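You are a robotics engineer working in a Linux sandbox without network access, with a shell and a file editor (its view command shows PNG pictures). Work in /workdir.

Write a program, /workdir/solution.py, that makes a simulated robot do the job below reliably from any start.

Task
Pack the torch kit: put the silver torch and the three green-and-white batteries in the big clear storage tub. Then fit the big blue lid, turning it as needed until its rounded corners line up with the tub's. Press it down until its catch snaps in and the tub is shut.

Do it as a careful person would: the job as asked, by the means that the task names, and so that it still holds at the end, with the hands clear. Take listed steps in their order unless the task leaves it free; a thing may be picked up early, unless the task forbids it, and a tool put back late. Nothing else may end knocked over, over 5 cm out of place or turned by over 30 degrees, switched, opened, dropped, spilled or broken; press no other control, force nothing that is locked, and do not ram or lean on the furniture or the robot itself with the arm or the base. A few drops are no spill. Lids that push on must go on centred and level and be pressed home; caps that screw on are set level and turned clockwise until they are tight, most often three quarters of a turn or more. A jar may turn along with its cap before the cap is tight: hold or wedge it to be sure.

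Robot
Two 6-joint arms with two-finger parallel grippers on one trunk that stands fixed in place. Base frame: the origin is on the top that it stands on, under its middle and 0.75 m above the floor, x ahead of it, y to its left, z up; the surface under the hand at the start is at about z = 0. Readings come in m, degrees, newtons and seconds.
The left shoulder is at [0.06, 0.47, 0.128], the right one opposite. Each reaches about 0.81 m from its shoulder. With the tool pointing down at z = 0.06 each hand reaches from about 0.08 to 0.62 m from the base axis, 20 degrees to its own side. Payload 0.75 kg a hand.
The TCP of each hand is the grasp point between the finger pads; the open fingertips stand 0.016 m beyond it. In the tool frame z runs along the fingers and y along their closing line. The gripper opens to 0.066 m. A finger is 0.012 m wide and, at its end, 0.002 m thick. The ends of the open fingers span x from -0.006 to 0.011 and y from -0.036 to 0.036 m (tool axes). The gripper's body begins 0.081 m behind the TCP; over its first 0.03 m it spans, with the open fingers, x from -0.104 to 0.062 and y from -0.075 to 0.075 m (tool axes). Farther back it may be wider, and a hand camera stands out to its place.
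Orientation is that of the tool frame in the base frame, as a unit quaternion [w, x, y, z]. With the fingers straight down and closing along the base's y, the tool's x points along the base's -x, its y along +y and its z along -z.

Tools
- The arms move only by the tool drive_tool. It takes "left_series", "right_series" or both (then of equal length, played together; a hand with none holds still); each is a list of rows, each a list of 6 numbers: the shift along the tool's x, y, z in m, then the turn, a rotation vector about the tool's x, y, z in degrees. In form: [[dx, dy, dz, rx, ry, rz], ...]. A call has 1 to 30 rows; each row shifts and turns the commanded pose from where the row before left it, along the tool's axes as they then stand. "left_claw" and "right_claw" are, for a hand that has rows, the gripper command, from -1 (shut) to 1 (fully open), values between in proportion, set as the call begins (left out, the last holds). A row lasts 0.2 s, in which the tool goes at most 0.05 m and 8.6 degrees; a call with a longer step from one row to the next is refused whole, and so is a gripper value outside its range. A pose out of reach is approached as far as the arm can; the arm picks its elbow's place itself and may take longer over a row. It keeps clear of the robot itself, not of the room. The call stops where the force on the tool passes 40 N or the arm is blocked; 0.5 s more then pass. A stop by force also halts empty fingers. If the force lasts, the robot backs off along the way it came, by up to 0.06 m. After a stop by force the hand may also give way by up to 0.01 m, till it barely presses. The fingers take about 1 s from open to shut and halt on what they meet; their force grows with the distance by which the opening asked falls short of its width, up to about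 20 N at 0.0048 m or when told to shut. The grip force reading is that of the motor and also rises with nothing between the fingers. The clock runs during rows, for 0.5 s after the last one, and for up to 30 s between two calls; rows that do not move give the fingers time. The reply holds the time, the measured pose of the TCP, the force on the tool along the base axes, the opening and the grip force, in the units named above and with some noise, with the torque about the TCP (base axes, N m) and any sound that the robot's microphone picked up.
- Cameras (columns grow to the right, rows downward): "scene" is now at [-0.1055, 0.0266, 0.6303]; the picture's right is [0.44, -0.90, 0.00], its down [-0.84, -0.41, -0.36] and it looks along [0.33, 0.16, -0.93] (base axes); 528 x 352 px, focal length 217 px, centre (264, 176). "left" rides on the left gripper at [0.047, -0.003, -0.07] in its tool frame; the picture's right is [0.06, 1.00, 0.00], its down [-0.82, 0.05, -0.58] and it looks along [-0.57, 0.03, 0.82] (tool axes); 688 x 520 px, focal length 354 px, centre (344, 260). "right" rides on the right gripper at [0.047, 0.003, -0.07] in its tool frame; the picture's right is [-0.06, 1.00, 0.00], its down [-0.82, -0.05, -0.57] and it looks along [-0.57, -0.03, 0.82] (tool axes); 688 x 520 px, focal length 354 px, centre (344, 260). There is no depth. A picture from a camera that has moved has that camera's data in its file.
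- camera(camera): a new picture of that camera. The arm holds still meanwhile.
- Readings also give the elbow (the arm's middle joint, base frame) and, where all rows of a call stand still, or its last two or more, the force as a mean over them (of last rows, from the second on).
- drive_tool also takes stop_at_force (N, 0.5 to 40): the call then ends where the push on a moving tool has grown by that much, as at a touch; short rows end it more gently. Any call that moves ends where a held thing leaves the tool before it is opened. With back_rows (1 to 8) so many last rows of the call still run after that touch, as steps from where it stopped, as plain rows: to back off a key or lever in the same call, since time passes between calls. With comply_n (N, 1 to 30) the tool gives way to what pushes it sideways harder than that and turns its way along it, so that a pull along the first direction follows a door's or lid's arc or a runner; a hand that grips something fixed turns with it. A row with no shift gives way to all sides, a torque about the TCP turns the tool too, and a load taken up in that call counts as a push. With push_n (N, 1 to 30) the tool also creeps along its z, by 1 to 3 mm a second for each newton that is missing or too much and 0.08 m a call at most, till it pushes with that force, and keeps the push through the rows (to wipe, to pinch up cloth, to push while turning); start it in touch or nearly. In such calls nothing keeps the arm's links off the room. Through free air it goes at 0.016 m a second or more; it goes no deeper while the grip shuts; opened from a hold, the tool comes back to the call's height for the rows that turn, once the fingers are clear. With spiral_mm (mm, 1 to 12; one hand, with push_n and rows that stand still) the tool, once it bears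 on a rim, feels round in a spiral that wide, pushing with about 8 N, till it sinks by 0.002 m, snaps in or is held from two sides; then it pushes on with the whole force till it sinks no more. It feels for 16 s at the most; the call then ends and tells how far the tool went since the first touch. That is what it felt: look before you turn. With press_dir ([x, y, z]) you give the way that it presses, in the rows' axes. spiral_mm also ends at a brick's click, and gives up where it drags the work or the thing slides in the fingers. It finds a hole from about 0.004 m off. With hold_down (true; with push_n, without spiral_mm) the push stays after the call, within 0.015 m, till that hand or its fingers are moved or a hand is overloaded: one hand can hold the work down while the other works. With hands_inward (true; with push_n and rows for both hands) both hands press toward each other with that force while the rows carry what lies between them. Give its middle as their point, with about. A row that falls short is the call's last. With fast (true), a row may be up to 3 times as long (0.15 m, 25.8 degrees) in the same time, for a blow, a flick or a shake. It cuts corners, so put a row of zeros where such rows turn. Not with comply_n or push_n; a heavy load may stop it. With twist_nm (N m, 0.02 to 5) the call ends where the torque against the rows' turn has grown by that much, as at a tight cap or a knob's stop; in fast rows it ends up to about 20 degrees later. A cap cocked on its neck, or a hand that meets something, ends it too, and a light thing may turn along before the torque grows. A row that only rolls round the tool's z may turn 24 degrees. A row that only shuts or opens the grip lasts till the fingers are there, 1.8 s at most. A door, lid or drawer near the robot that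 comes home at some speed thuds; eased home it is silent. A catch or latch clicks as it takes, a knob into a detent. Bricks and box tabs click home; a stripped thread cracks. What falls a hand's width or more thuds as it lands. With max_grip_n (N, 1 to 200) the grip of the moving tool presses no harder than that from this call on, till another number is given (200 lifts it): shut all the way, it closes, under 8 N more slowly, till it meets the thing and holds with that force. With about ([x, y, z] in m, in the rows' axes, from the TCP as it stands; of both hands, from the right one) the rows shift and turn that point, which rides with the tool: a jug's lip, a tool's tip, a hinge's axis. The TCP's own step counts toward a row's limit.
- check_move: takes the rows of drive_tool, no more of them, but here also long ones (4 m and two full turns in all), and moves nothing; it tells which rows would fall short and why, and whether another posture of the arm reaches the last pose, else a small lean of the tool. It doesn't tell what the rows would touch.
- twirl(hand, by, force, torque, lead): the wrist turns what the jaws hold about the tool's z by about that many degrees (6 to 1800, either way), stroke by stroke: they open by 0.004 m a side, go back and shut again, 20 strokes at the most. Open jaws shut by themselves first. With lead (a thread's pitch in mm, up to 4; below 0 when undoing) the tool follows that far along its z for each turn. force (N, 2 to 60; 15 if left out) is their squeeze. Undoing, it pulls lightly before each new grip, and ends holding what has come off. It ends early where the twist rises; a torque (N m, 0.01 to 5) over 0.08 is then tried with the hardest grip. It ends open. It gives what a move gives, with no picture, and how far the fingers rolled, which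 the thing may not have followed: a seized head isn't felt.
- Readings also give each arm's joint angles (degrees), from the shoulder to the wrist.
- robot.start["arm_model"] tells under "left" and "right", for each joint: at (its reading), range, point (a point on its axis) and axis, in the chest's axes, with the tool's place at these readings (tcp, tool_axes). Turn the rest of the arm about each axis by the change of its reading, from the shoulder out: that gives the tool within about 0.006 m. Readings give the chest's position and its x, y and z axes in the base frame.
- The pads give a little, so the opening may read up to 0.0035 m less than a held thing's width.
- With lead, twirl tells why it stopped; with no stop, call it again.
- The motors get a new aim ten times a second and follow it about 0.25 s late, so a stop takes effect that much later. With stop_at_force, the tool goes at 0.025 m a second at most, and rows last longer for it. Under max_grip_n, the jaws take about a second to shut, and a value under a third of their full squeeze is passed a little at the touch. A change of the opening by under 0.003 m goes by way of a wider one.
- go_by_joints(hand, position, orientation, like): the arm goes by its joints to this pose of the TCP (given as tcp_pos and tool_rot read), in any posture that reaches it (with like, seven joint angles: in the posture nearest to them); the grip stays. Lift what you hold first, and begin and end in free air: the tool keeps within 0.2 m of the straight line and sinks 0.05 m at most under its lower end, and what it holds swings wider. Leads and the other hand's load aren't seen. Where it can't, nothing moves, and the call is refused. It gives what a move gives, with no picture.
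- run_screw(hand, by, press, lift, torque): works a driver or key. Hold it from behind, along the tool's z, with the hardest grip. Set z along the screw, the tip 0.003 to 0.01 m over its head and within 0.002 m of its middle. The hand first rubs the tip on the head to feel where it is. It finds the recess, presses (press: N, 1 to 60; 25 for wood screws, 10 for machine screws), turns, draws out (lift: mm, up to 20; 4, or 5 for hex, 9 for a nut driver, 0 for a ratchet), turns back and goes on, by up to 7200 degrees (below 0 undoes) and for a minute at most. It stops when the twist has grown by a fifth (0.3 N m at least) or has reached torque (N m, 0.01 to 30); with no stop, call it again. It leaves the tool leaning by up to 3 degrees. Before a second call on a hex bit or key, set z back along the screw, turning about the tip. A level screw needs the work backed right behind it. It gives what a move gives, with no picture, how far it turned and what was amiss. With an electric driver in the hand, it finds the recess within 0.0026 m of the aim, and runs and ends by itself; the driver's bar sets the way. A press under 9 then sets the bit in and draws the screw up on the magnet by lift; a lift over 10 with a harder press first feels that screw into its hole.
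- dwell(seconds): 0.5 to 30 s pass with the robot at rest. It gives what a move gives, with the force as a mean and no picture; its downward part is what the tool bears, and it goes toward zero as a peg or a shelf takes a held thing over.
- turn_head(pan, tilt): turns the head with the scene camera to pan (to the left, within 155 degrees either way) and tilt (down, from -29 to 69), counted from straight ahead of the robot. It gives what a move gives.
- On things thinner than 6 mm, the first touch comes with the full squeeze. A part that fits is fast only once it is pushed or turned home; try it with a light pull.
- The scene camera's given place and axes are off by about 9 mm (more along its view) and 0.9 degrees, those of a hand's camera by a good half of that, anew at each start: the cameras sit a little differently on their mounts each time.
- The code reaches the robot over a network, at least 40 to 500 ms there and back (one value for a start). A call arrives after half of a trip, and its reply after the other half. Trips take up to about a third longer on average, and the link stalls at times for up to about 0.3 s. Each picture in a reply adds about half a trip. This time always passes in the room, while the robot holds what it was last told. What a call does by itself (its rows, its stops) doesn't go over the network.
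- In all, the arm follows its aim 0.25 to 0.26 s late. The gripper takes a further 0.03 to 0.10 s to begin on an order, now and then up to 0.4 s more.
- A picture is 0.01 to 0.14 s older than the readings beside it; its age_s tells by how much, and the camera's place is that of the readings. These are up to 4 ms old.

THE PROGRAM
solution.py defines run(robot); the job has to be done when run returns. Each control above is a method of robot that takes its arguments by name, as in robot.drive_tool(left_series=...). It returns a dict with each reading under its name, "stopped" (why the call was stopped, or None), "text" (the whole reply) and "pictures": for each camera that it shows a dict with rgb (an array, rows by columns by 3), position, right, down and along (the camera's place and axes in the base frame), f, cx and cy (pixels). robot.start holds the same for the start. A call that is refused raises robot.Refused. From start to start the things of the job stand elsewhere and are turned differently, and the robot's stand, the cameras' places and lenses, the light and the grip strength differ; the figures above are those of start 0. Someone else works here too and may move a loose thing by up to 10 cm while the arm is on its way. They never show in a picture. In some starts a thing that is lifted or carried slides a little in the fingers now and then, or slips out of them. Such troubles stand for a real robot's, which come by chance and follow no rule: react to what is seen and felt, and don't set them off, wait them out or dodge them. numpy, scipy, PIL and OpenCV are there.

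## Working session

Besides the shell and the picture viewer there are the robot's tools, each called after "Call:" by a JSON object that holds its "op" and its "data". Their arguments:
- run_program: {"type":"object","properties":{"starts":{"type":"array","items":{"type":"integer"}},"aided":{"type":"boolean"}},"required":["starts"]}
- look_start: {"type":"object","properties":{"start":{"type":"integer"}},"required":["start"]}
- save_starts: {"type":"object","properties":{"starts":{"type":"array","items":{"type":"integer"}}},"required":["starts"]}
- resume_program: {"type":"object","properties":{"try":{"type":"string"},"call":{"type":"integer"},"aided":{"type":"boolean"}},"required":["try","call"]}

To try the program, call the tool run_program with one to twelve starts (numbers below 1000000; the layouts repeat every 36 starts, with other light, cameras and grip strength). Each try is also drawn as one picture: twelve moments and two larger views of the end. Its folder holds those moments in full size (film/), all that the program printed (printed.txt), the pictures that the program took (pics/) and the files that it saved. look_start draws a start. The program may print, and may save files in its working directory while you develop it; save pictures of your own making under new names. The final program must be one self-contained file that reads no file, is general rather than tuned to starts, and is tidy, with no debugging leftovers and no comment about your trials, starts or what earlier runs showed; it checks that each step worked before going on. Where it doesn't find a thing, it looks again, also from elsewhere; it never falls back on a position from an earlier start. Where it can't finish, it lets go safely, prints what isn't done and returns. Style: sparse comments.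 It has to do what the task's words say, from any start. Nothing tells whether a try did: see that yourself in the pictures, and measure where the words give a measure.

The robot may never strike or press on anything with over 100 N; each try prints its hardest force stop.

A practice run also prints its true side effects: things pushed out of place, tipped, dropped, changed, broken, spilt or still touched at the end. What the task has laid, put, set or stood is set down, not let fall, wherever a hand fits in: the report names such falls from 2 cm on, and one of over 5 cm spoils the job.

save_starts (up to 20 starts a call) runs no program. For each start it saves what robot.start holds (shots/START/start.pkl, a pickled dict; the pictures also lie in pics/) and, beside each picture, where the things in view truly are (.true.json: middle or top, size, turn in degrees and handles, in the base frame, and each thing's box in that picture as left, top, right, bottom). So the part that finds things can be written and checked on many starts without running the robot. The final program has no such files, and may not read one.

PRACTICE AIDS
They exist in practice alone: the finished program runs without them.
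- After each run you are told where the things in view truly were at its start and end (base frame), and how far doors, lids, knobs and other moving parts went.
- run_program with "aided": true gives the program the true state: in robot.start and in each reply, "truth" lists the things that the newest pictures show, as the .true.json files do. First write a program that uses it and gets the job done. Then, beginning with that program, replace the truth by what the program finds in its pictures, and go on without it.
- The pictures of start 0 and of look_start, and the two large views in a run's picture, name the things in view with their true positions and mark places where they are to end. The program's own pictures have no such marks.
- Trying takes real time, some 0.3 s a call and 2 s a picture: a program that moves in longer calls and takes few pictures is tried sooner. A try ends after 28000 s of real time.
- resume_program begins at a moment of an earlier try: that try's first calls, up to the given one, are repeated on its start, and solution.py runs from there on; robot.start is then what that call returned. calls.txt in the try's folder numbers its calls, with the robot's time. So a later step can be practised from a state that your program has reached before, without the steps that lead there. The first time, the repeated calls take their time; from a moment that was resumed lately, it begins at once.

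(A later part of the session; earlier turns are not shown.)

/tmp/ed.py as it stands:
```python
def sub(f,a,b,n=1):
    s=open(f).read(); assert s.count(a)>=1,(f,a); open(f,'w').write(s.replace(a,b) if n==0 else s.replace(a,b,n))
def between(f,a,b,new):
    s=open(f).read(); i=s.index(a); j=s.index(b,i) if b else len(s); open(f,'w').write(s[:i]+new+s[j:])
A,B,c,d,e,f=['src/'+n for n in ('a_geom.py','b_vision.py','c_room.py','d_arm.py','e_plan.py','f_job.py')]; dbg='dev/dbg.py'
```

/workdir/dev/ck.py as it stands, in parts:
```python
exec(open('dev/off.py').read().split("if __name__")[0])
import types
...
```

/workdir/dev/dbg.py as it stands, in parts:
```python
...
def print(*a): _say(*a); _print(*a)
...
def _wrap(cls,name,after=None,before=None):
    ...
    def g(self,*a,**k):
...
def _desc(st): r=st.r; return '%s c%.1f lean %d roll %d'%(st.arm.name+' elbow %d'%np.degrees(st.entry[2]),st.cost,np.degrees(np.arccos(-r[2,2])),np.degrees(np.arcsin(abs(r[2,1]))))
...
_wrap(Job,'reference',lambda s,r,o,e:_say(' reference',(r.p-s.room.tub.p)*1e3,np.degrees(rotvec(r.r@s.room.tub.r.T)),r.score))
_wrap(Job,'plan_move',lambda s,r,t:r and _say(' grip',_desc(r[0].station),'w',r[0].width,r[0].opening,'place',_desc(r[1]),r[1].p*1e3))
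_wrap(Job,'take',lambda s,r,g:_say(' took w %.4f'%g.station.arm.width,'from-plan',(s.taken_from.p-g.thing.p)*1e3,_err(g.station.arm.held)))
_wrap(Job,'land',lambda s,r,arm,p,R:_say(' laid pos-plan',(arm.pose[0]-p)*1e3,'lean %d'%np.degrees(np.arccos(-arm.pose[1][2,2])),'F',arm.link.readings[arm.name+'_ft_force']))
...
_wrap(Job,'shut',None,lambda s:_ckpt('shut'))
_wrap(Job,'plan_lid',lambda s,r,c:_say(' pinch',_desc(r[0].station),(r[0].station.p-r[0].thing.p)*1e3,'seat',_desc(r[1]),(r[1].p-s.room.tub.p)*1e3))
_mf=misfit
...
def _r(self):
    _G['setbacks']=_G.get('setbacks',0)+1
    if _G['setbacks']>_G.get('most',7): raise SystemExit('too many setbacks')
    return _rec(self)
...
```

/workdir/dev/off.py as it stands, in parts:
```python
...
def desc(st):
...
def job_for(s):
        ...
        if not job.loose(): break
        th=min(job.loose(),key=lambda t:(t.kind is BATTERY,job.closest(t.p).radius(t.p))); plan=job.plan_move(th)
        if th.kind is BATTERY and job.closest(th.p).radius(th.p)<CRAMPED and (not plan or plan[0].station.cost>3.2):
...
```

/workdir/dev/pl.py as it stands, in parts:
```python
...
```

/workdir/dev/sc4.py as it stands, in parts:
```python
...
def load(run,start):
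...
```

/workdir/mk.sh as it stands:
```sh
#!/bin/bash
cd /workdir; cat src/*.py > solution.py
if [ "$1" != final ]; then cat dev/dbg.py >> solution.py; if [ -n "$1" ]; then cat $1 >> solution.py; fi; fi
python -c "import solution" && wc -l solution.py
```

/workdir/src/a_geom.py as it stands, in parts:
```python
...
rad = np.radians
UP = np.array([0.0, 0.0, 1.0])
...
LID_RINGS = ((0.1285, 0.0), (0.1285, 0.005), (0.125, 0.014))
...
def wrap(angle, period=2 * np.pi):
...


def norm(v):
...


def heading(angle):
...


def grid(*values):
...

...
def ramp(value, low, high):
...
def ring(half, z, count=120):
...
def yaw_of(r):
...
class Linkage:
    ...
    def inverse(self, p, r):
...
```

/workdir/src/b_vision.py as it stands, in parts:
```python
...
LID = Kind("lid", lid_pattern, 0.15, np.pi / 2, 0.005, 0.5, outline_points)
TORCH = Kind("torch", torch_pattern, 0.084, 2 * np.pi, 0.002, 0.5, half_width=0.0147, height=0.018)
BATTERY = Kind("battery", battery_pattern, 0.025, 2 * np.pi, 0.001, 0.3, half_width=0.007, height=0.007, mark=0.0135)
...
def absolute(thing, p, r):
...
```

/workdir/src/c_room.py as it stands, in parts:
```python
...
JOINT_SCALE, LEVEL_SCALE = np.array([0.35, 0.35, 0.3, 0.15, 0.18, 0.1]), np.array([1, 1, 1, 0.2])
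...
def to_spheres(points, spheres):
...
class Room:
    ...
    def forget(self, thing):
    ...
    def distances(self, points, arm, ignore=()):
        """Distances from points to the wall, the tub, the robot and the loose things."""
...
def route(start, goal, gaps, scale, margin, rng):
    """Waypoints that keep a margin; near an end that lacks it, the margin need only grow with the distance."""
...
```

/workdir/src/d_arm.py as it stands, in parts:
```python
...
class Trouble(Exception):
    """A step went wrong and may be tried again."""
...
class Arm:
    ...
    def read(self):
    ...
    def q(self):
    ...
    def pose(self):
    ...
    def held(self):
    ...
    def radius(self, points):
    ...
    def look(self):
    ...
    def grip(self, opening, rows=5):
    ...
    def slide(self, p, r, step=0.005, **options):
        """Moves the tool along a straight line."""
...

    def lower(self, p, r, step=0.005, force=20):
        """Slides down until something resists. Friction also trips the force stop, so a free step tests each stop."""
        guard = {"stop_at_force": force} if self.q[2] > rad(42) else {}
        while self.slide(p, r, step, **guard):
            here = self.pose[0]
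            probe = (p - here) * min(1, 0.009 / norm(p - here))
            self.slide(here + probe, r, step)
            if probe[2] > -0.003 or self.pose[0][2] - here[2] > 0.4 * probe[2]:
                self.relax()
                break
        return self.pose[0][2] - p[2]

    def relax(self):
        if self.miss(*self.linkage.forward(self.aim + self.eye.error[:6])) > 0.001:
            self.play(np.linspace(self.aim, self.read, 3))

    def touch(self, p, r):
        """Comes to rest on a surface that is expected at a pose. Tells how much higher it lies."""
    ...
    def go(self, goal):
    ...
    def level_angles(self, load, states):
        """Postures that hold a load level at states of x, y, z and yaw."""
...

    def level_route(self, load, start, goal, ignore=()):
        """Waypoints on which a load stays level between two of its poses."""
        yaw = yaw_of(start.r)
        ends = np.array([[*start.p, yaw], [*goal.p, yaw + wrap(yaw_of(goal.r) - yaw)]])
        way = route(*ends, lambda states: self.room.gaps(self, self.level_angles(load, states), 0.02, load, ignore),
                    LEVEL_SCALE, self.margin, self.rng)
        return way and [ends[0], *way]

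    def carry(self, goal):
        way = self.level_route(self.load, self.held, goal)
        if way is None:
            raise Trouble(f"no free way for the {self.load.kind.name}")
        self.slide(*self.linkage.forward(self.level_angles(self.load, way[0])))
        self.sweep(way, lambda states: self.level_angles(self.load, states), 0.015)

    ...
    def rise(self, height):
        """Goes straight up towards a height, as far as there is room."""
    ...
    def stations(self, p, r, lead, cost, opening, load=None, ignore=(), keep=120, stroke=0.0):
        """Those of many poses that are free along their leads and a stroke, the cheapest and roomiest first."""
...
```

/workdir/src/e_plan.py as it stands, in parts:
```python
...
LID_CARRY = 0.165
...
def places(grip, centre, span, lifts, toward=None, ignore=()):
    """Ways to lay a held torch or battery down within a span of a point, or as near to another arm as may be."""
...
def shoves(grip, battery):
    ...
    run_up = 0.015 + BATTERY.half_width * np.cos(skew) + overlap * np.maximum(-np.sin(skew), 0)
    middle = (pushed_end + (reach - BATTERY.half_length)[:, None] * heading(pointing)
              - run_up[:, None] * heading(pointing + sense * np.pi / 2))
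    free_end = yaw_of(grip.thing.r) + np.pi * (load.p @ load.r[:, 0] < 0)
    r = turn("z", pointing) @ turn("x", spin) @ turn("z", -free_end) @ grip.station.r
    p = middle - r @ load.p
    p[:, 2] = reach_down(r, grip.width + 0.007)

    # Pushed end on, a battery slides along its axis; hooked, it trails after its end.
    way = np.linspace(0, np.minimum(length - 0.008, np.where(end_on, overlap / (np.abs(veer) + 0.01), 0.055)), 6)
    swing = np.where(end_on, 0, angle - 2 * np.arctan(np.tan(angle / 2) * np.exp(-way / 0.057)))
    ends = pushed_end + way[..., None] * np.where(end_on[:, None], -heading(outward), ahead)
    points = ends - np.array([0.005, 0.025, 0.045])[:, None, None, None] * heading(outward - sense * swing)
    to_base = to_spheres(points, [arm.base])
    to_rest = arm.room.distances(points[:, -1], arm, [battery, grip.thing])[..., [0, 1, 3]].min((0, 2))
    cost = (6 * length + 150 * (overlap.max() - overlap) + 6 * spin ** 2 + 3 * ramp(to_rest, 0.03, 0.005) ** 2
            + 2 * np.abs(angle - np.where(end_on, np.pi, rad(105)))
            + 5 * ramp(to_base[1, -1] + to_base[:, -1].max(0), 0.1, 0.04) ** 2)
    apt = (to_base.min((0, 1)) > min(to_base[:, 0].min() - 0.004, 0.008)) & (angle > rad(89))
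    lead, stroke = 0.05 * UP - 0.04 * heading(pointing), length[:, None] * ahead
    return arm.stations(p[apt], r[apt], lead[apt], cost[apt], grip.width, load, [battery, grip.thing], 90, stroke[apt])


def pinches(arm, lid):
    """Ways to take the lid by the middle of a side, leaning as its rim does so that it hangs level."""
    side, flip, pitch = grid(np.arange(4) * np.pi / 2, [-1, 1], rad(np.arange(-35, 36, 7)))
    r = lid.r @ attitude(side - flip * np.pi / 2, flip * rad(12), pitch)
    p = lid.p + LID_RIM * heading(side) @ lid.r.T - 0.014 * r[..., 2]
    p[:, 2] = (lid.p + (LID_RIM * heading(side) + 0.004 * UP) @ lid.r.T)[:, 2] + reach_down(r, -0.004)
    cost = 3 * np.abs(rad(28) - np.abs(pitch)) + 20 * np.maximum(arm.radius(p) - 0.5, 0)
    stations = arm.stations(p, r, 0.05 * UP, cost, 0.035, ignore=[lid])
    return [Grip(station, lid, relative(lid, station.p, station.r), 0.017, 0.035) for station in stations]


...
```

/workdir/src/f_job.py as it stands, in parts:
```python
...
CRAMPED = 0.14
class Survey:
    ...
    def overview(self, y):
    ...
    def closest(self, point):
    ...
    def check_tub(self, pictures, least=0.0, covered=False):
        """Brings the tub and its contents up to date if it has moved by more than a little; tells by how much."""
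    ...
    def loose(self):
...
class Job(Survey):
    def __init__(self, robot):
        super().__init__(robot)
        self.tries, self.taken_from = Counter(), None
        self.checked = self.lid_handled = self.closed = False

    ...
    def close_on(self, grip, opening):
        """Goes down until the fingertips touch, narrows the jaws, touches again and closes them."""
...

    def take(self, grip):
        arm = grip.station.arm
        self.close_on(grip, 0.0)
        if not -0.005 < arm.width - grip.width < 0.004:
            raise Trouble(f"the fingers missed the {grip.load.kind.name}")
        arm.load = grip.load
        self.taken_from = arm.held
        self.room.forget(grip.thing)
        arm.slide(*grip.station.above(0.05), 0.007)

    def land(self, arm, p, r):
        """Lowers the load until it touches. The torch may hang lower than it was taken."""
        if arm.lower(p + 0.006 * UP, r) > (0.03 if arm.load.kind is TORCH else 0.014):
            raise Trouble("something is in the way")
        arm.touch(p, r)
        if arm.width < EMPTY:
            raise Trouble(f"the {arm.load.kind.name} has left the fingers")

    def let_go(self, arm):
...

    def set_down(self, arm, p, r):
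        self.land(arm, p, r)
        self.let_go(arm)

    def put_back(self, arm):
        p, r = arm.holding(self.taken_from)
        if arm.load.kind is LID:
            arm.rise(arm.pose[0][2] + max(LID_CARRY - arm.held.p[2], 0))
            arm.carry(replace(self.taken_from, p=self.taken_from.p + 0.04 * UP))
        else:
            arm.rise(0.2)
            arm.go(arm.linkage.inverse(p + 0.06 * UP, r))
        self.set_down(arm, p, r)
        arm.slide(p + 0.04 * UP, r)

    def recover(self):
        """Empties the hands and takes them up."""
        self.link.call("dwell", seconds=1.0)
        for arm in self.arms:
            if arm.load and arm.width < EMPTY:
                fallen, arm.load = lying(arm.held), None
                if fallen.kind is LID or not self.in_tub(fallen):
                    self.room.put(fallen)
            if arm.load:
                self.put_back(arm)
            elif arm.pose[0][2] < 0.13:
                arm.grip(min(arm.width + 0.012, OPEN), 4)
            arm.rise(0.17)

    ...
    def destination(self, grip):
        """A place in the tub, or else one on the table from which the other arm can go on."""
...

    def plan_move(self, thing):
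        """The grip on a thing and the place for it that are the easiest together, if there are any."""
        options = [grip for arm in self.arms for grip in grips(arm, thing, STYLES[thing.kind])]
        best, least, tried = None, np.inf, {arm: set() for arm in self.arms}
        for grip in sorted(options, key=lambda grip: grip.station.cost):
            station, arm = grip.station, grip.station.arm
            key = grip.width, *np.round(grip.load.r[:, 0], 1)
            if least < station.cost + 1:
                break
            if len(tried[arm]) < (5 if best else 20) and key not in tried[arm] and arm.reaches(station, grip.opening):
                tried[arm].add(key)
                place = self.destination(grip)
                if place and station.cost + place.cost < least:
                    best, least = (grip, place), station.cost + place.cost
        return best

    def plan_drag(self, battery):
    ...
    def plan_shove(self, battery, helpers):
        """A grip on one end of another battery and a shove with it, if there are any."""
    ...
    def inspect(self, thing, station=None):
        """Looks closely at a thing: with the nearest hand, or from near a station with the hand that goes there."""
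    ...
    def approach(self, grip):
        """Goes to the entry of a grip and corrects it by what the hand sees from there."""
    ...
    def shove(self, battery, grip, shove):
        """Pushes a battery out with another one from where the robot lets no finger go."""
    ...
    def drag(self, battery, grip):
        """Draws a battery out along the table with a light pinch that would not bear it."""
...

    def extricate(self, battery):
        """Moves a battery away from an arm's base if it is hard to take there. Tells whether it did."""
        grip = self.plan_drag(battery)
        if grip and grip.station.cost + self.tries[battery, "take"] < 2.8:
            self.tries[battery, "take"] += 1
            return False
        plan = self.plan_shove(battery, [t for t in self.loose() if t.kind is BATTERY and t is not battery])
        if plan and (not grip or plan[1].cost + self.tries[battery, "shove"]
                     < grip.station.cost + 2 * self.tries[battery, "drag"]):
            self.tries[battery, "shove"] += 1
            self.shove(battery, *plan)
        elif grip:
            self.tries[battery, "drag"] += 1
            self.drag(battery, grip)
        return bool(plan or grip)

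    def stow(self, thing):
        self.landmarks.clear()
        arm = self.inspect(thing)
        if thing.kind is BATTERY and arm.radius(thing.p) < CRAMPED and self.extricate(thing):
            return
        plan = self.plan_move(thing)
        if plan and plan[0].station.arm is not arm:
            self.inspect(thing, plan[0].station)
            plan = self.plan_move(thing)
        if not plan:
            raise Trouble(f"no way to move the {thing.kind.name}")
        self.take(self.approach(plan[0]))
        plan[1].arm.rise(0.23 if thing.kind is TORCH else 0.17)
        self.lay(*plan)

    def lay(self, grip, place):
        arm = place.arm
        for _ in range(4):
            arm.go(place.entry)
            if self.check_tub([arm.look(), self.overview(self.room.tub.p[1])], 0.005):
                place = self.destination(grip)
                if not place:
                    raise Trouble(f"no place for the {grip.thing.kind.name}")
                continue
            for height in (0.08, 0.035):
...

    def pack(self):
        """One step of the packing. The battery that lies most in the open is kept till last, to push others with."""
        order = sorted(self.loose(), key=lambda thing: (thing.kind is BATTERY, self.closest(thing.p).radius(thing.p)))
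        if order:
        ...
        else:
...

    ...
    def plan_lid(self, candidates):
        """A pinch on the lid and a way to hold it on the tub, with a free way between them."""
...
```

View /tmp/a.png

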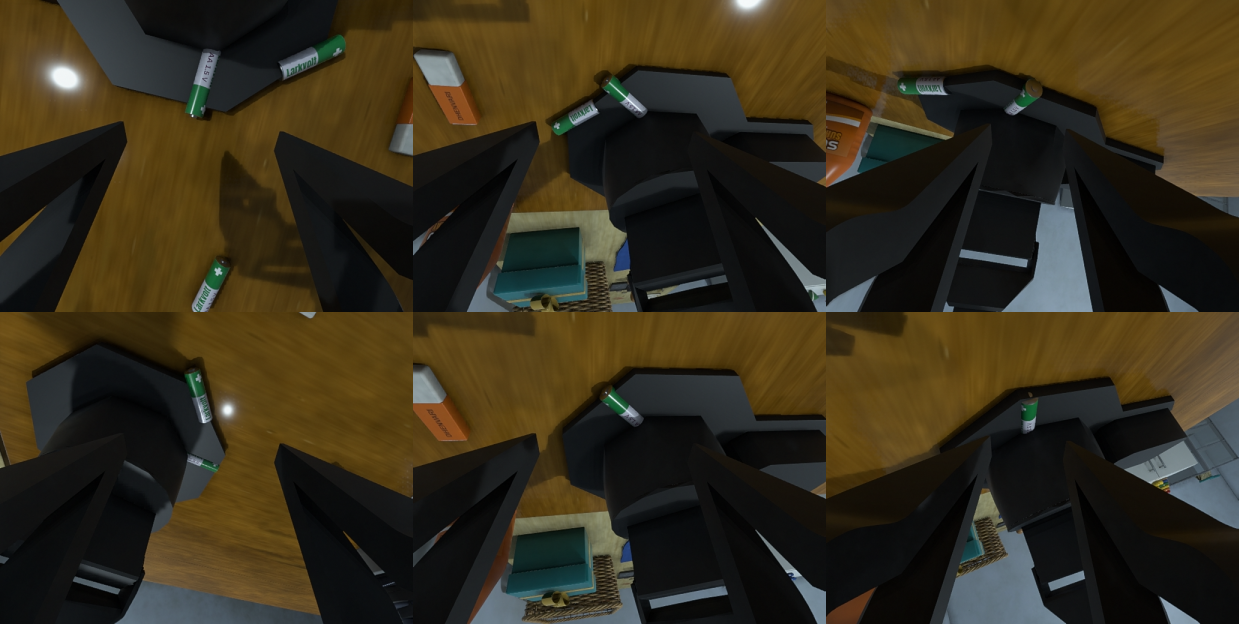

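```bash
cd /workdir; cp -r src /tmp/src_033; cat > /tmp/e2.py <<'EOF'
exec(open('/tmp/ed.py').read())
# gentler probe
between(d,"    def lower(self","    def relax",'''    def lower(self, p, r, step=0.005, force=20):
        """Slides down until something resists. Friction also trips the force stop, so a firmer step tests each stop."""
        def stopped(goal, step, force):
            return self.slide(goal, r, step, **{"stop_at_force": force} if self.q[2] > rad(42) else {})

        while stopped(p, step, force):
            here = self.pose[0]
            probe = (p - here) * min(1, np.interp(self.radius(p), [0.25, 0.5], [0.005, 0.009]) / norm(p - here))
            stopped(here + probe, 0.002, 26)
            if probe[2] > -0.003 or self.pose[0][2] - here[2] > 0.4 * probe[2]:
                self.relax()
                break
        return self.pose[0][2] - p[2]

''')
# level routes start and end in free postures
between(d,"    def level_route(self","    def carry",'''    def level_route(self, load, start, goal, ignore=()):
        """Waypoints on which a load stays level between two of its poses."""
        def gaps(states):
            return self.room.gaps(self, self.level_angles(load, states), 0.02, load, ignore)

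        yaw = yaw_of(start.r)
        ends = np.array([[*start.p, yaw], [*goal.p, yaw + wrap(yaw_of(goal.r) - yaw)]])
        way = gaps(ends).min() > -0.003 and route(*ends, gaps, LEVEL_SCALE, self.margin, self.rng)
        return way and [ends[0], *way]

''')
sub(d,"        if way is None:\n            raise Trouble(f\"no free way for the {self.load.kind.name}\")","        if not way:\n            raise Trouble(f\"no free way for the {self.load.kind.name}\")")
# shove model
between(e,"    # Pushed end on, a battery slides","    lead, stroke = 0.05 * UP",'''    # Pushed end on, a battery slides along its axis; pushed from the side, it swings round its far end.
    way = np.linspace(0, np.minimum(length - 0.008, np.where(end_on, overlap / (np.abs(veer) + 0.01), 0.057)), 6)
    far_end = 2 * battery.p - pushed_end + way[..., None] * np.where(end_on[:, None], -heading(outward), 0.15 * ahead)
    points = far_end + np.array([0.005, 0.025, 0.045])[:, None, None, None] * heading(
        outward - sense * np.where(end_on, 0, way / 0.06))
    to_base = to_spheres(points, [arm.base])
    freedom = to_base[1] + to_base.max(0)
    beside, above = (arm.room.distances(points[:, -1] + z * UP, arm, [battery, grip.thing])[..., [0, 1, 3]].min((0, 2))
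                     for z in (0, 0.12))
    cost = (6 * length + 150 * (overlap.max() - overlap) + 6 * spin ** 2 + 5 * ramp(freedom[-1], 0.1, 0.04) ** 2
            + 3 * ramp(beside, 0.03, 0.005) ** 2 + 3 * ramp(above, 0.08, 0.02) ** 2
            + 2 * np.abs(angle - np.where(end_on, np.pi, rad(105))))
    apt = ((to_base.min((0, 1)) > min(to_base[:, 0].min() - 0.004, 0.008)) & (angle > rad(89))
           & (freedom[-1] > freedom[0] + 0.008))
''')
# lid leeway
sub(e,'''def pinches(arm, lid):''','''def leeway(arm, lid):
    """The sideways shift after which the lid can rise without brushing the arm's base, the wall or the tub."""
    shifts = np.column_stack(grid(*2 * [np.arange(-0.036, 0.037, 0.003)], 0))
    rim = ring(*LID_RINGS[1], 72) @ lid.r.T + lid.p + shifts[:, None]
    gaps = np.min([arm.room.distances(rim + z * UP, arm, [lid]).min((1, 2)) for z in (0.02, 0.05, 0.09)], 0)
    return shifts[np.argmax(np.minimum(gaps, 0.016) - 0.08 * norm(shifts))] * (lid.p[2] < 0.02)


def pinches(arm, lid):''')
sub(e,"stations = arm.stations(p, r, 0.05 * UP, cost, 0.035, ignore=[lid])","stations = arm.stations(p, r, 0.05 * UP, cost, 0.035, ignore=[lid], stroke=leeway(arm, lid))")
between(f,"    def take(self, grip):","    def land(",'''    def take(self, grip):
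        station, arm = grip.station, grip.station.arm
        self.close_on(grip, 0.0)
        if not -0.005 < arm.width - grip.width < 0.004:
            raise Trouble(f"the fingers missed the {grip.load.kind.name}")
        arm.load = grip.load
        self.room.forget(grip.thing)
        self.taken = replace(grip, station=replace(station, p=arm.pose[0] + station.stroke, r=arm.pose[1]))
        if station.stroke.any():
            arm.slide(self.taken.station.p + 0.004 * UP, station.r, 0.004)
        arm.slide(self.taken.station.above(0.05)[0], station.r, 0.007)

''')
between(f,"    def put_back(self, arm):","    def recover(",'''    def put_back(self, arm):
        p, r = self.taken.station.p, self.taken.station.r
        if arm.load.kind is LID:
            arm.rise(arm.pose[0][2] + max(LID_CARRY - arm.held.p[2], 0))
            arm.load = self.taken.load
            arm.carry(absolute(arm.load, p + 0.12 * UP, r))
        else:
            arm.rise(0.2)
            arm.go(arm.linkage.inverse(p + 0.06 * UP, r))
        self.set_down(arm, p, r)
        arm.slide(p + 0.04 * UP, r)

''')
sub(f,"self.tries, self.taken_from = Counter(), None","self.tries, self.taken = Counter(), None")
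sub(dbg,"(s.taken_from.p-g.thing.p)*1e3","(s.taken.station.p-g.station.p)*1e3")
EOF
python /tmp/e2.py; grep -n "taken_from" src/*.py dev/dbg.py; python dev/pl.py 033_start35:273-283 033_start10:110-114 033_start10:184-188 | cut -c1-190
```

```text
033_start35
273 r11 20 aim [133. 250.  36.] to [136. 248.  38.] dq [ 0.5  0.2 -0.6  0.   0.1  0. ] F [3. 0. 8.] w32.1 ko 54/57 
274 r6 20 aim [131. 245.  21.] to [133. 243.  22.] dq [-0.   0.2 -0.4 -0.  -0.2 -0.4] F [ 2. -0.  8.] w32.1 ko 53/55 
275 r4 13 aim [130. 243.  13.] to [133. 242.  19.] dq [ 0.4 -1.  -0.6  1.1  1.2 -1.2] F [-2. -1. -0.] w31.8 ko 53/56 row 4 (left hand): 
276 r3  aim [130. 243.  13.] to [133. 242.  19.] dq [ 0.4 -1.  -0.5  0.9  1.  -0.6] F [ 7.  5. 25.] w32.1 ko 53/56 
277 r2  aim [133. 242.  19.] to [133. 242.  19.] dq [ 0.1 -0.  -0.   0.2  0.3 -0.2] F [-4. -2. -2.] w31.9 ko 56/55 
278 r2  aim [133. 242.  19.] to [132. 243.  19.] dq [ 0.  -0.1  0.   0.3  0.2  0. ] F [-0. -5. -3.] w31.9 ko 55/55 
279 r5  aim [133. 242.  19.] to [132. 243.  19.] dq [-0.1 -0.1 -0.1  1.1  0.4 -0.8] F [-0. -1. -2.] w21.4 ko 55/55 
280 r3 13 aim [130. 243.  13.] to [132. 244.  19.] dq [ 0.6 -1.3 -0.5  1.5  1.6 -0.7] F [-3.  2.  0.] w21.0 ko 53/55 row 3 (left hand): 
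281 r3  aim [131. 243.  13.] to [132. 243.  19.] dq [ 0.5 -1.2 -0.5  1.5  1.5 -0.8] F [ 5. 21. 32.] w20.5 ko 53/55 
282 r2  aim [132. 243.  19.] to [131. 247.  19.] dq [ 0.3 -0.2 -0.1  1.3  1.3 -0.8] F [ -2.   0. -11.] w21.1 ko 55/53 
283 r2  aim [131. 247.  19.] to [132. 250.  19.] dq [ 0.6 -0.3 -0.   1.   1.1 -0.3] F [-1. -3. -9.] w21.1 ko 53/52 
033_start10
110 r14 20 aim [326. -61. 122.] to [325. -65. 119.] dq [-0.4  0.9 -1.   0.3  0.2 -0.1] F [ 2. -4.  5.] w12.9 ko 353/356 
111 r10 20 aim [332. -70.  77.] to [331. -71.  71.] dq [-0.2  0.7 -0.2  0.2 -0.  -0.4] F [-0. -3.  5.] w12.9 ko 350/350 
112 r6 20 aim [339. -79.  54.] to [333. -70.  60.] dq [-0.1 -1.5  1.1 -0.4  2.5 -0.2] F [ 0.  1. -2.] w12.9 ko 356/350 row 3 (left hand): 
113 r2  aim [332. -74.  58.] to [335. -74.  62.] dq [ 0.2 -0.2 -0.5  0.1  0.4  0.3] F [-2.  2.  4.] w12.9 ko 350/352 
114 r2  aim [335. -74.  62.] to [334. -74.  63.] dq [-0.1  0.  -0.2  0.3  0.4 -0.2] F [-9. 19. -2.] w12.9 ko 352/352 
033_start10
184 r9 20 aim [343. -87.  41.] to [328. -74.  67.] dq [-0.8 -4.6  3.  -0.6  3.7 -0.6] F [ 4. -9. -0.] w13.2 ko 374/365 row 3 (left hand): 
185 r2  aim [333. -75.  65.] to [331. -74.  62.] dq [-0.1 -0.   0.4 -0.3  0.   0.1] F [ 0. -5.  3.] w13.2 ko 366/364 
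186 r8 20 aim [343. -87.  41.] to [333. -74.  58.] dq [-0.6 -4.1  4.1  0.3  1.6  0.4] F [ 3. -7. -1.] w13.2 ko 374/364 row 3 (left hand): 
187 r2  aim [338. -79.  61.] to [335. -76.  59.] dq [-0.1 -0.5  1.3 -0.1 -0.2 -0.1] F [-8. 17. -1.] w13.2 ko 369/366 
188 r2  aim [335. -76.  59.] to [335. -76.  58.] dq [ 0.1  0.   0.  -0.2  0.1  0.1] F [  4. -11.   4.] w13.2 ko 366/365 
```

```bash
cd /workdir; cat > /tmp/e3.py <<'EOF'
exec(open('/tmp/ed.py').read())
sub(f,'''    def plan_move(self, thing):
''','''    def clearing(self, grip):
        """A place on the table where a hand can take a battery at any lean."""
        arm = grip.station.arm
        x, y = grid(np.arange(0.1, 0.3, 0.02), np.arange(0.2, 0.4, 0.02) * np.sign(arm.linkage.shoulder[1]))
        spots = np.column_stack([x, y, 0 * x])
        space = self.room.distances(spots + 0.05 * UP, arm, [grip.thing]).min(1)
        return next(iter(places(grip, spots[space.argmax()], 0.01, [0.07])), None)

    def plan_move(self, thing, destination):
''')
sub(f,"                place = self.destination(grip)\n                if place and","                place = destination(grip)\n                if place and")
between(f,"    def extricate(self","    def pack(self)",'''    def extricate(self, battery):
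        """Works on a battery that lies by an arm's base, if it is hard to take there. Tells whether it did."""
        grip, tries = self.plan_drag(battery), self.tries
        if grip and grip.station.cost + tries[battery, "take"] < 2.8:
            tries[battery, "take"] += 1
            return False
        helpers = [thing for thing in self.loose() if thing.kind is BATTERY and thing is not battery]
        plan = self.plan_shove(battery, helpers)
        costs = {"shove": plan[1].cost if plan else np.inf, "drag": grip.station.cost if grip else np.inf,
                 "clear": 9 + 20 * tries[battery, "clear"] if helpers else np.inf, "take": 25}
        way = min(costs, key=lambda way: costs[way] + 1.5 * tries[battery, way])
        tries[battery, way] += 1
        if way == "shove":
            self.shove(battery, *plan)
        elif way == "drag":
            self.drag(battery, grip)
        elif way == "clear":
            helper = max(helpers, key=lambda thing: self.closest(thing.p).radius(thing.p))
            self.move(helper, self.inspect(helper), self.clearing)
        return way != "take"

    def move(self, thing, seen_by, destination):
        plan = self.plan_move(thing, destination)
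        if plan and plan[0].station.arm is not seen_by:
            self.inspect(thing, plan[0].station)
            plan = self.plan_move(thing, destination)
        if not plan:
            raise Trouble(f"no way to move the {thing.kind.name}")
        self.take(self.approach(plan[0]))
        plan[1].arm.rise(0.23 if thing.kind is TORCH else 0.17)
        self.lay(*plan, destination)

    def lay(self, grip, place, destination):
        arm = place.arm
        for _ in range(4):
            arm.go(place.entry)
            if self.check_tub([arm.look(), self.overview(self.room.tub.p[1])], 0.005):
                place = destination(grip)
                if not place:
                    raise Trouble(f"no place for the {grip.thing.kind.name}")
                continue
            for height in (0.08, 0.035):
                if height < place.lead[2] and arm.lower(*place.above(height)) > 0.02:
                    raise Trouble("something is in the way")
            self.set_down(arm, place.p, place.r)
            arm.slide(place.p + place.lead, place.r, 0.01)
            return
        raise Trouble("the tub does not stay in place")

    def stow(self, thing):
        self.landmarks.clear()
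        arm = self.inspect(thing)
        if thing.kind is TORCH or arm.radius(thing.p) > CRAMPED or not self.extricate(thing):
            self.move(thing, arm, self.destination)

''')
sub(dbg,"_wrap(Job,'plan_move',lambda s,r,t:","_wrap(Job,'plan_move',lambda s,r,t,*a:")
sub(dbg,"'seat',_desc(r[1])","'aside',r[0].station.stroke*1e3,'seat',_desc(r[1])")
sub(dbg,"_G.get('most',7)","_G.get('most',10)")
sub('dev/off.py',"plan=job.plan_move(th)","plan=job.plan_move(th,job.destination)")
EOF
python /tmp/e3.py; ./mk.sh; cat > dev/lw.py <<'EOF'
exec(open('dev/off.py').read().split("if __name__")[0])
for s in [int(a) for a in sys.argv[1:]]:
    job=job_for(s); room=job.room; room.things=[]; t0=time.time()
    try: g,seat=job.plan_lid([g for a in job.arms for g in pinches(a,room.lid)]); out='LID %s >%s'%(desc(g.station),desc(seat)[1:])+' aside %s'%(g.station.stroke*1e3).round()
    except Trouble: out=' | LID NONE'
    print(s,(room.lid.p*1e3).round(),out,'%.0fs'%(time.time()-t0),flush=True)
EOF
python dev/lw.py 0 1 2 3 4 6 9 10 13 14 15 19 26 33 34 35; python dev/ck.py 028_start0:91:156:462 028_start1:106:47:389 028_start5:150:160:449 028_start35:90:81:384 028_start35:90:154:421 028_start5:90:96:374
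```

```text
1997 solution.py
0 [ 173. -270.    0.] LID r c0.2 e118 l30 r12 > c1.1 e89 l30 r12 aside [ 3. 24.  0.] 16s
1 [ 191. -220.    0.] LID r c0.2 e126 l30 r12 > c0.4 e68 l30 r12 aside [0. 0. 0.] 1s
2 [ 290. -221.    0.] LID r c0.6 e138 l24 r12 > c0.6 e77 l24 r12 aside [-6.  0.  0.] 3s
3 [ 290. -407.    0.] LID r c0.2 e141 l30 r12 > c0.2 e114 l30 r12 aside [ 3. 24.  0.] 2s
4 [ 184. -270.    0.] LID r c0.4 e130 l30 r12 > c0.2 e80 l30 r12 aside [ 6. 21.  0.] 1s
6 [ 290. -370.    0.] LID r c0.5 e144 l30 r12 > c0.2 e109 l30 r12 aside [ 0. 15.  0.] 3s
9 [ 188. -270.    0.] LID r c0.2 e129 l30 r12 > c0.3 e82 l30 r12 aside [33.  9.  0.] 1s
10 [ 290. -406.    0.] LID r c0.2 e141 l30 r12 > c0.2 e114 l30 r12 aside [ 3. 18.  0.] 3s
13 [ 185. -270.    0.] LID r c0.3 e129 l30 r12 > c0.2 e80 l30 r12 aside [ 6. 21.  0.] 1s
14 [ 290. -347.    0.] LID r c0.5 e141 l24 r12 > c0.2 e102 l24 r12 aside [-6. 21.  0.] 3s
15 [ 256. -320.    0.] LID r c1.2 e129 l13 r12 > c0.2 e88 l13 r12 aside [15. 15.  0.] 18s
19 [ 290. -371.    0.] LID r c0.5 e144 l30 r12 > c0.3 e114 l30 r12 aside [ 0. 18.  0.] 1s
26 [ 230. -270.    0.] LID r c0.1 e121 l30 r12 > c0.3 e73 l30 r12 aside [3. 3. 0.] 1s
33 [ 290. -429.    0.] LID r c0.2 e139 l30 r12 > c0.2 e117 l30 r12 aside [3. 0. 0.] 2s
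34 [ 290. -453.    0.] LID r c0.2 e136 l30 r12 > c0.2 e120 l30 r12 aside [3. 0. 0.] 2s
35 [ 203. -270.    0.] LID r c0.1 e126 l30 r12 > c0.3 e78 l30 r12 aside [ 3. 15.  0.] 1s
028_start0:91:156:462 yaw 138
  grip l c7.9 e116 l42 r 0 0.032 99 38 3 18 77 99 13 9
028_start1:106:47:389 yaw 9
  shove l c4.2 e129 l27 r 0 l c7.6 e124 l30 r12 skew 90 [ 95. 356.  19.] [-60. -25.   0.] 37 20 17 61 99 31 3 99 4s
028_start5:150:160:449 yaw 50
  grip l c6.5 e123 l31 r24 0.036 99 34 5 55 71 99 13 28
028_start35:90:81:384 yaw -95
  grip l c5.3 e118 l42 r 6 0.032 99 38 2 18 99 72 14 34
028_start35:90:154:421 yaw 36
  shove l c0.9 e142 l27 r 0 l c3.2 e120 l30 r12 skew 50 [201. 448.  19.] [  1. -65.   0.] 55 20 22 61 20 99 12 10 8s
  grip l c8.5 e119 l35 r 8 0.036 81 28 3 50 53 99 15 30
028_start5:90:96:374 yaw 54
  shove l c0.5 e119 l21 r 0 l c1.7 e124 l24 r12 skew 35 [ 63. 330.  19.] [ 63. -16.   0.] 45 24 25 71 99 47 15 76 5s
  grip l c3.0 e117 l42 r 0 0.032 99 38 14 18 99 62 20 25
```

```bash
cd /workdir; cat > /tmp/e4.py <<'EOF'
exec(open('/tmp/ed.py').read())
sub(f,'''        self.set_down(arm, p, r)
        arm.slide(p + 0.04 * UP, r)
''','''        arm.lower(p + 0.006 * UP, r)
        arm.touch(p, r)
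        self.let_go(arm)
        arm.slide(arm.pose[0] + 0.04 * UP, r)
''')
between(f,"    def set_down(self","    def put_back","")
sub(f,"            self.set_down(arm, place.p, place.r)\n","            self.land(arm, place.p, place.r)\n            self.let_go(arm)\n")
EOF
python /tmp/e4.py; ./mk.sh; python dev/why.py 028_start5:150:160:449 | cut -c1-220
```

```text
1996 solution.py
yaw 50 [('battery', array([131., 361.,   7.]), 59), ('battery', array([160., 449.,   7.]), 50), ('torch', array([240.,  56.,  18.]), 134), ('battery', array([142., 342.,   7.]), -80)] [array([292., 446.]), array([270., 5
holds [(array([-15.,   0.,  14.]), np.float64(1.5)), (array([15., -0., 12.]), np.float64(1.8)), (array([-14.,   0.,  16.]), np.float64(2.4)), (array([-15.,   0.,  12.]), np.float64(2.9)), (array([15., -0.,  9.]), np.floa
drag
  7.7 at[99 32 8 49 48 99 16 23] lead[99 20 8 49 9 99 16 11] stroke[99 30 8 49 14 99 16 20] c4.2 p[182. 456.  21.] z[-53.  27. -81.] roll -24 o36 s[34. -7.  0.]
  5.4 at[99 32 5 49 52 99 13 27] lead[99 20 5 49 12 99 13 14] stroke[99 30 5 49 17 99 13 24] c3.9 p[178. 453.  21.] z[-53.  27. -81.] roll -24 o36 s[34. -7.  0.]
  5.1 at[99 34 5 55 71 99 13 28] lead[99 24 5 55 40 99 13 19] stroke[99 33 5 55 37 99 13 23] c3.5 p[180. 455.  21.] z[-42.  31. -85.] roll -24 o36 s[34. -7.  0.]
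  2.9 at[99 35 3 55 57 99 12 24] lead[99 25 3 55 21 99 12 4] stroke[99 34 3 55 23 99 12 15] c3.0 p[181. 458.  21.] z[-49.  19. -85.] roll -24 o32 s[34. -7.  0.]
  1.7 at[99 34 2 55 75 99 9 32] lead[99 24 2 55 43 99 9 24] stroke[99 33 2 55 41 99 9 26] c3.2 p[176. 452.  21.] z[-42.  31. -85.] roll -24 o36 s[34. -7.  0.]
  1.6 at[99 38 2 54 36 99 9 30] lead[99 38 2 54 4 99 9 21] stroke[99 38 2 54 2 99 9 25] c3.2 p[176. 452.  21.] z[-42.  31. -85.] roll 24 o36 s[34. -7.  0.]
shove
  -0.6 at[99 26 10 71 99 99 -1 6] lead[87 24 10 71 99 81 -1 6] stroke[66 25 10 71 99 99 -1 6] c2.6 p[166. 389.  19.] z[-15.  38. -91.] roll -12 o14 s[20. 25.  0.]
  -0.6 at[99 26 10 71 99 99 -1 6] lead[87 24 10 71 99 81 -1 6] stroke[48 25 10 71 99 99 -1 6] c2.5 p[166. 389.  19.] z[-15.  38. -91.] roll -12 o14 s[29. 35.  0.]
  -0.6 at[99 26 10 71 99 99 -1 6] lead[87 24 10 71 99 81 -1 6] stroke[25 26 10 71 79 99 -1 6] c3.1 p[166. 389.  19.] z[-15.  38. -91.] roll -12 o14 s[52. 38.  0.]
  -0.6 at[99 26 10 71 99 99 -1 6] lead[87 24 10 71 99 81 -1 6] stroke[67 26 10 71 99 99 -1 6] c3.1 p[166. 389.  19.] z[-15.  38. -91.] roll -12 o14 s[26. 19.  0.]
  -0.6 at[99 26 10 71 99 99 -1 6] lead[87 24 10 71 99 81 -1 6] stroke[50 26 10 71 95 99 -1 6] c3.0 p[166. 389.  19.] z[-15.  38. -91.] roll -12 o14 s[36. 27.  0.]
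  -0.6 at[99 26 10 71 99 99 -1 6] lead[87 24 10 71 99 81 -1 6] stroke[20 19 5 71 99 99 -1 6] c3.2 p[166. 389.  19.] z[-15.  38. -91.] roll -12 o14 s[32. 56.  0.]
  -0.6 at[99 26 10 71 99 99 -1 6] lead[87 24 10 71 99 81 -1 6] stroke[48 19 5 71 99 99 -1 6] c2.9 p[166. 389.  19.] z[-15.  38. -91.] roll -12 o14 s[22. 39.  0.]
  -0.6 at[99 26 10 71 99 99 -1 6] lead[87 24 10 71 99 81 -1 6] stroke[21 25 10 71 90 99 -1 6] c3.6 p[166. 389.  19.] z[-15.  38. -91.] roll -12 o14 s[42. 50.  0.]
  -0.6 at[77 30 8 71 86 99 -1 9] lead[54 24 8 71 56 99 -1 9] stroke[77 30 7 71 64 99 -1 9] c2.9 p[169. 392.  19.] z[-40.   8. -91.] roll 12 o14 s[22. 39.  0.]
  -0.6 at[77 30 8 71 86 99 -1 9] lead[54 24 8 71 56 99 -1 9] stroke[77 30 8 71 50 99 -1 9] c3.0 p[169. 392.  19.] z[-40.   8. -91.] roll 12 o14 s[36. 27.  0.]
```

```bash
cd /workdir; cat > /tmp/e5.py <<'EOF'
exec(open('/tmp/ed.py').read())
sub(e,"min(to_base[:, 0].min() - 0.004, 0.008)","min(to_base[:, 0].min() - 0.004, 0.003)")
EOF
python /tmp/e5.py; ./mk.sh; python dev/ck.py 028_start5:150:160:449 033_start5:289:166:445 033_start1:101:47:389 033_start1:200:71:393 033_start35:150:109:395
```

```text
1996 solution.py
028_start5:150:160:449 yaw 50
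  grip l c6.5 e123 l31 r24 0.036 99 34 5 55 71 99 13 28
033_start5:289:166:445 yaw 49
  shove l c1.1 e120 l21 r 0 l c4.9 e124 l24 r12 skew 90 [171. 385.  19.] [21. 24.  0.] 64 24 17 71 98 82 4 66 5s
  grip l c4.9 e122 l31 r24 0.036 99 34 11 55 68 99 18 30
033_start1:101:47:389 yaw 4
  shove l c4.5 e129 l27 r 0 l c7.4 e124 l30 r12 skew 90 [ 92. 356.  19.] [-62. -21.   0.] 44 20 13 61 99 32 2 99 5s
033_start1:200:71:393 yaw 18
033_start35:150:109:395 yaw -95
  shove l c0.2 e132 l14 r 0 l c8.7 e129 l14 r 0 skew 19 [ 92. 341.  17.] [65.  1.  0.] 99 38 14 88 99 45 16 18 7s
  grip l c5.9 e116 l44 r16 0.032 99 38 5 18 99 70 18 20
```

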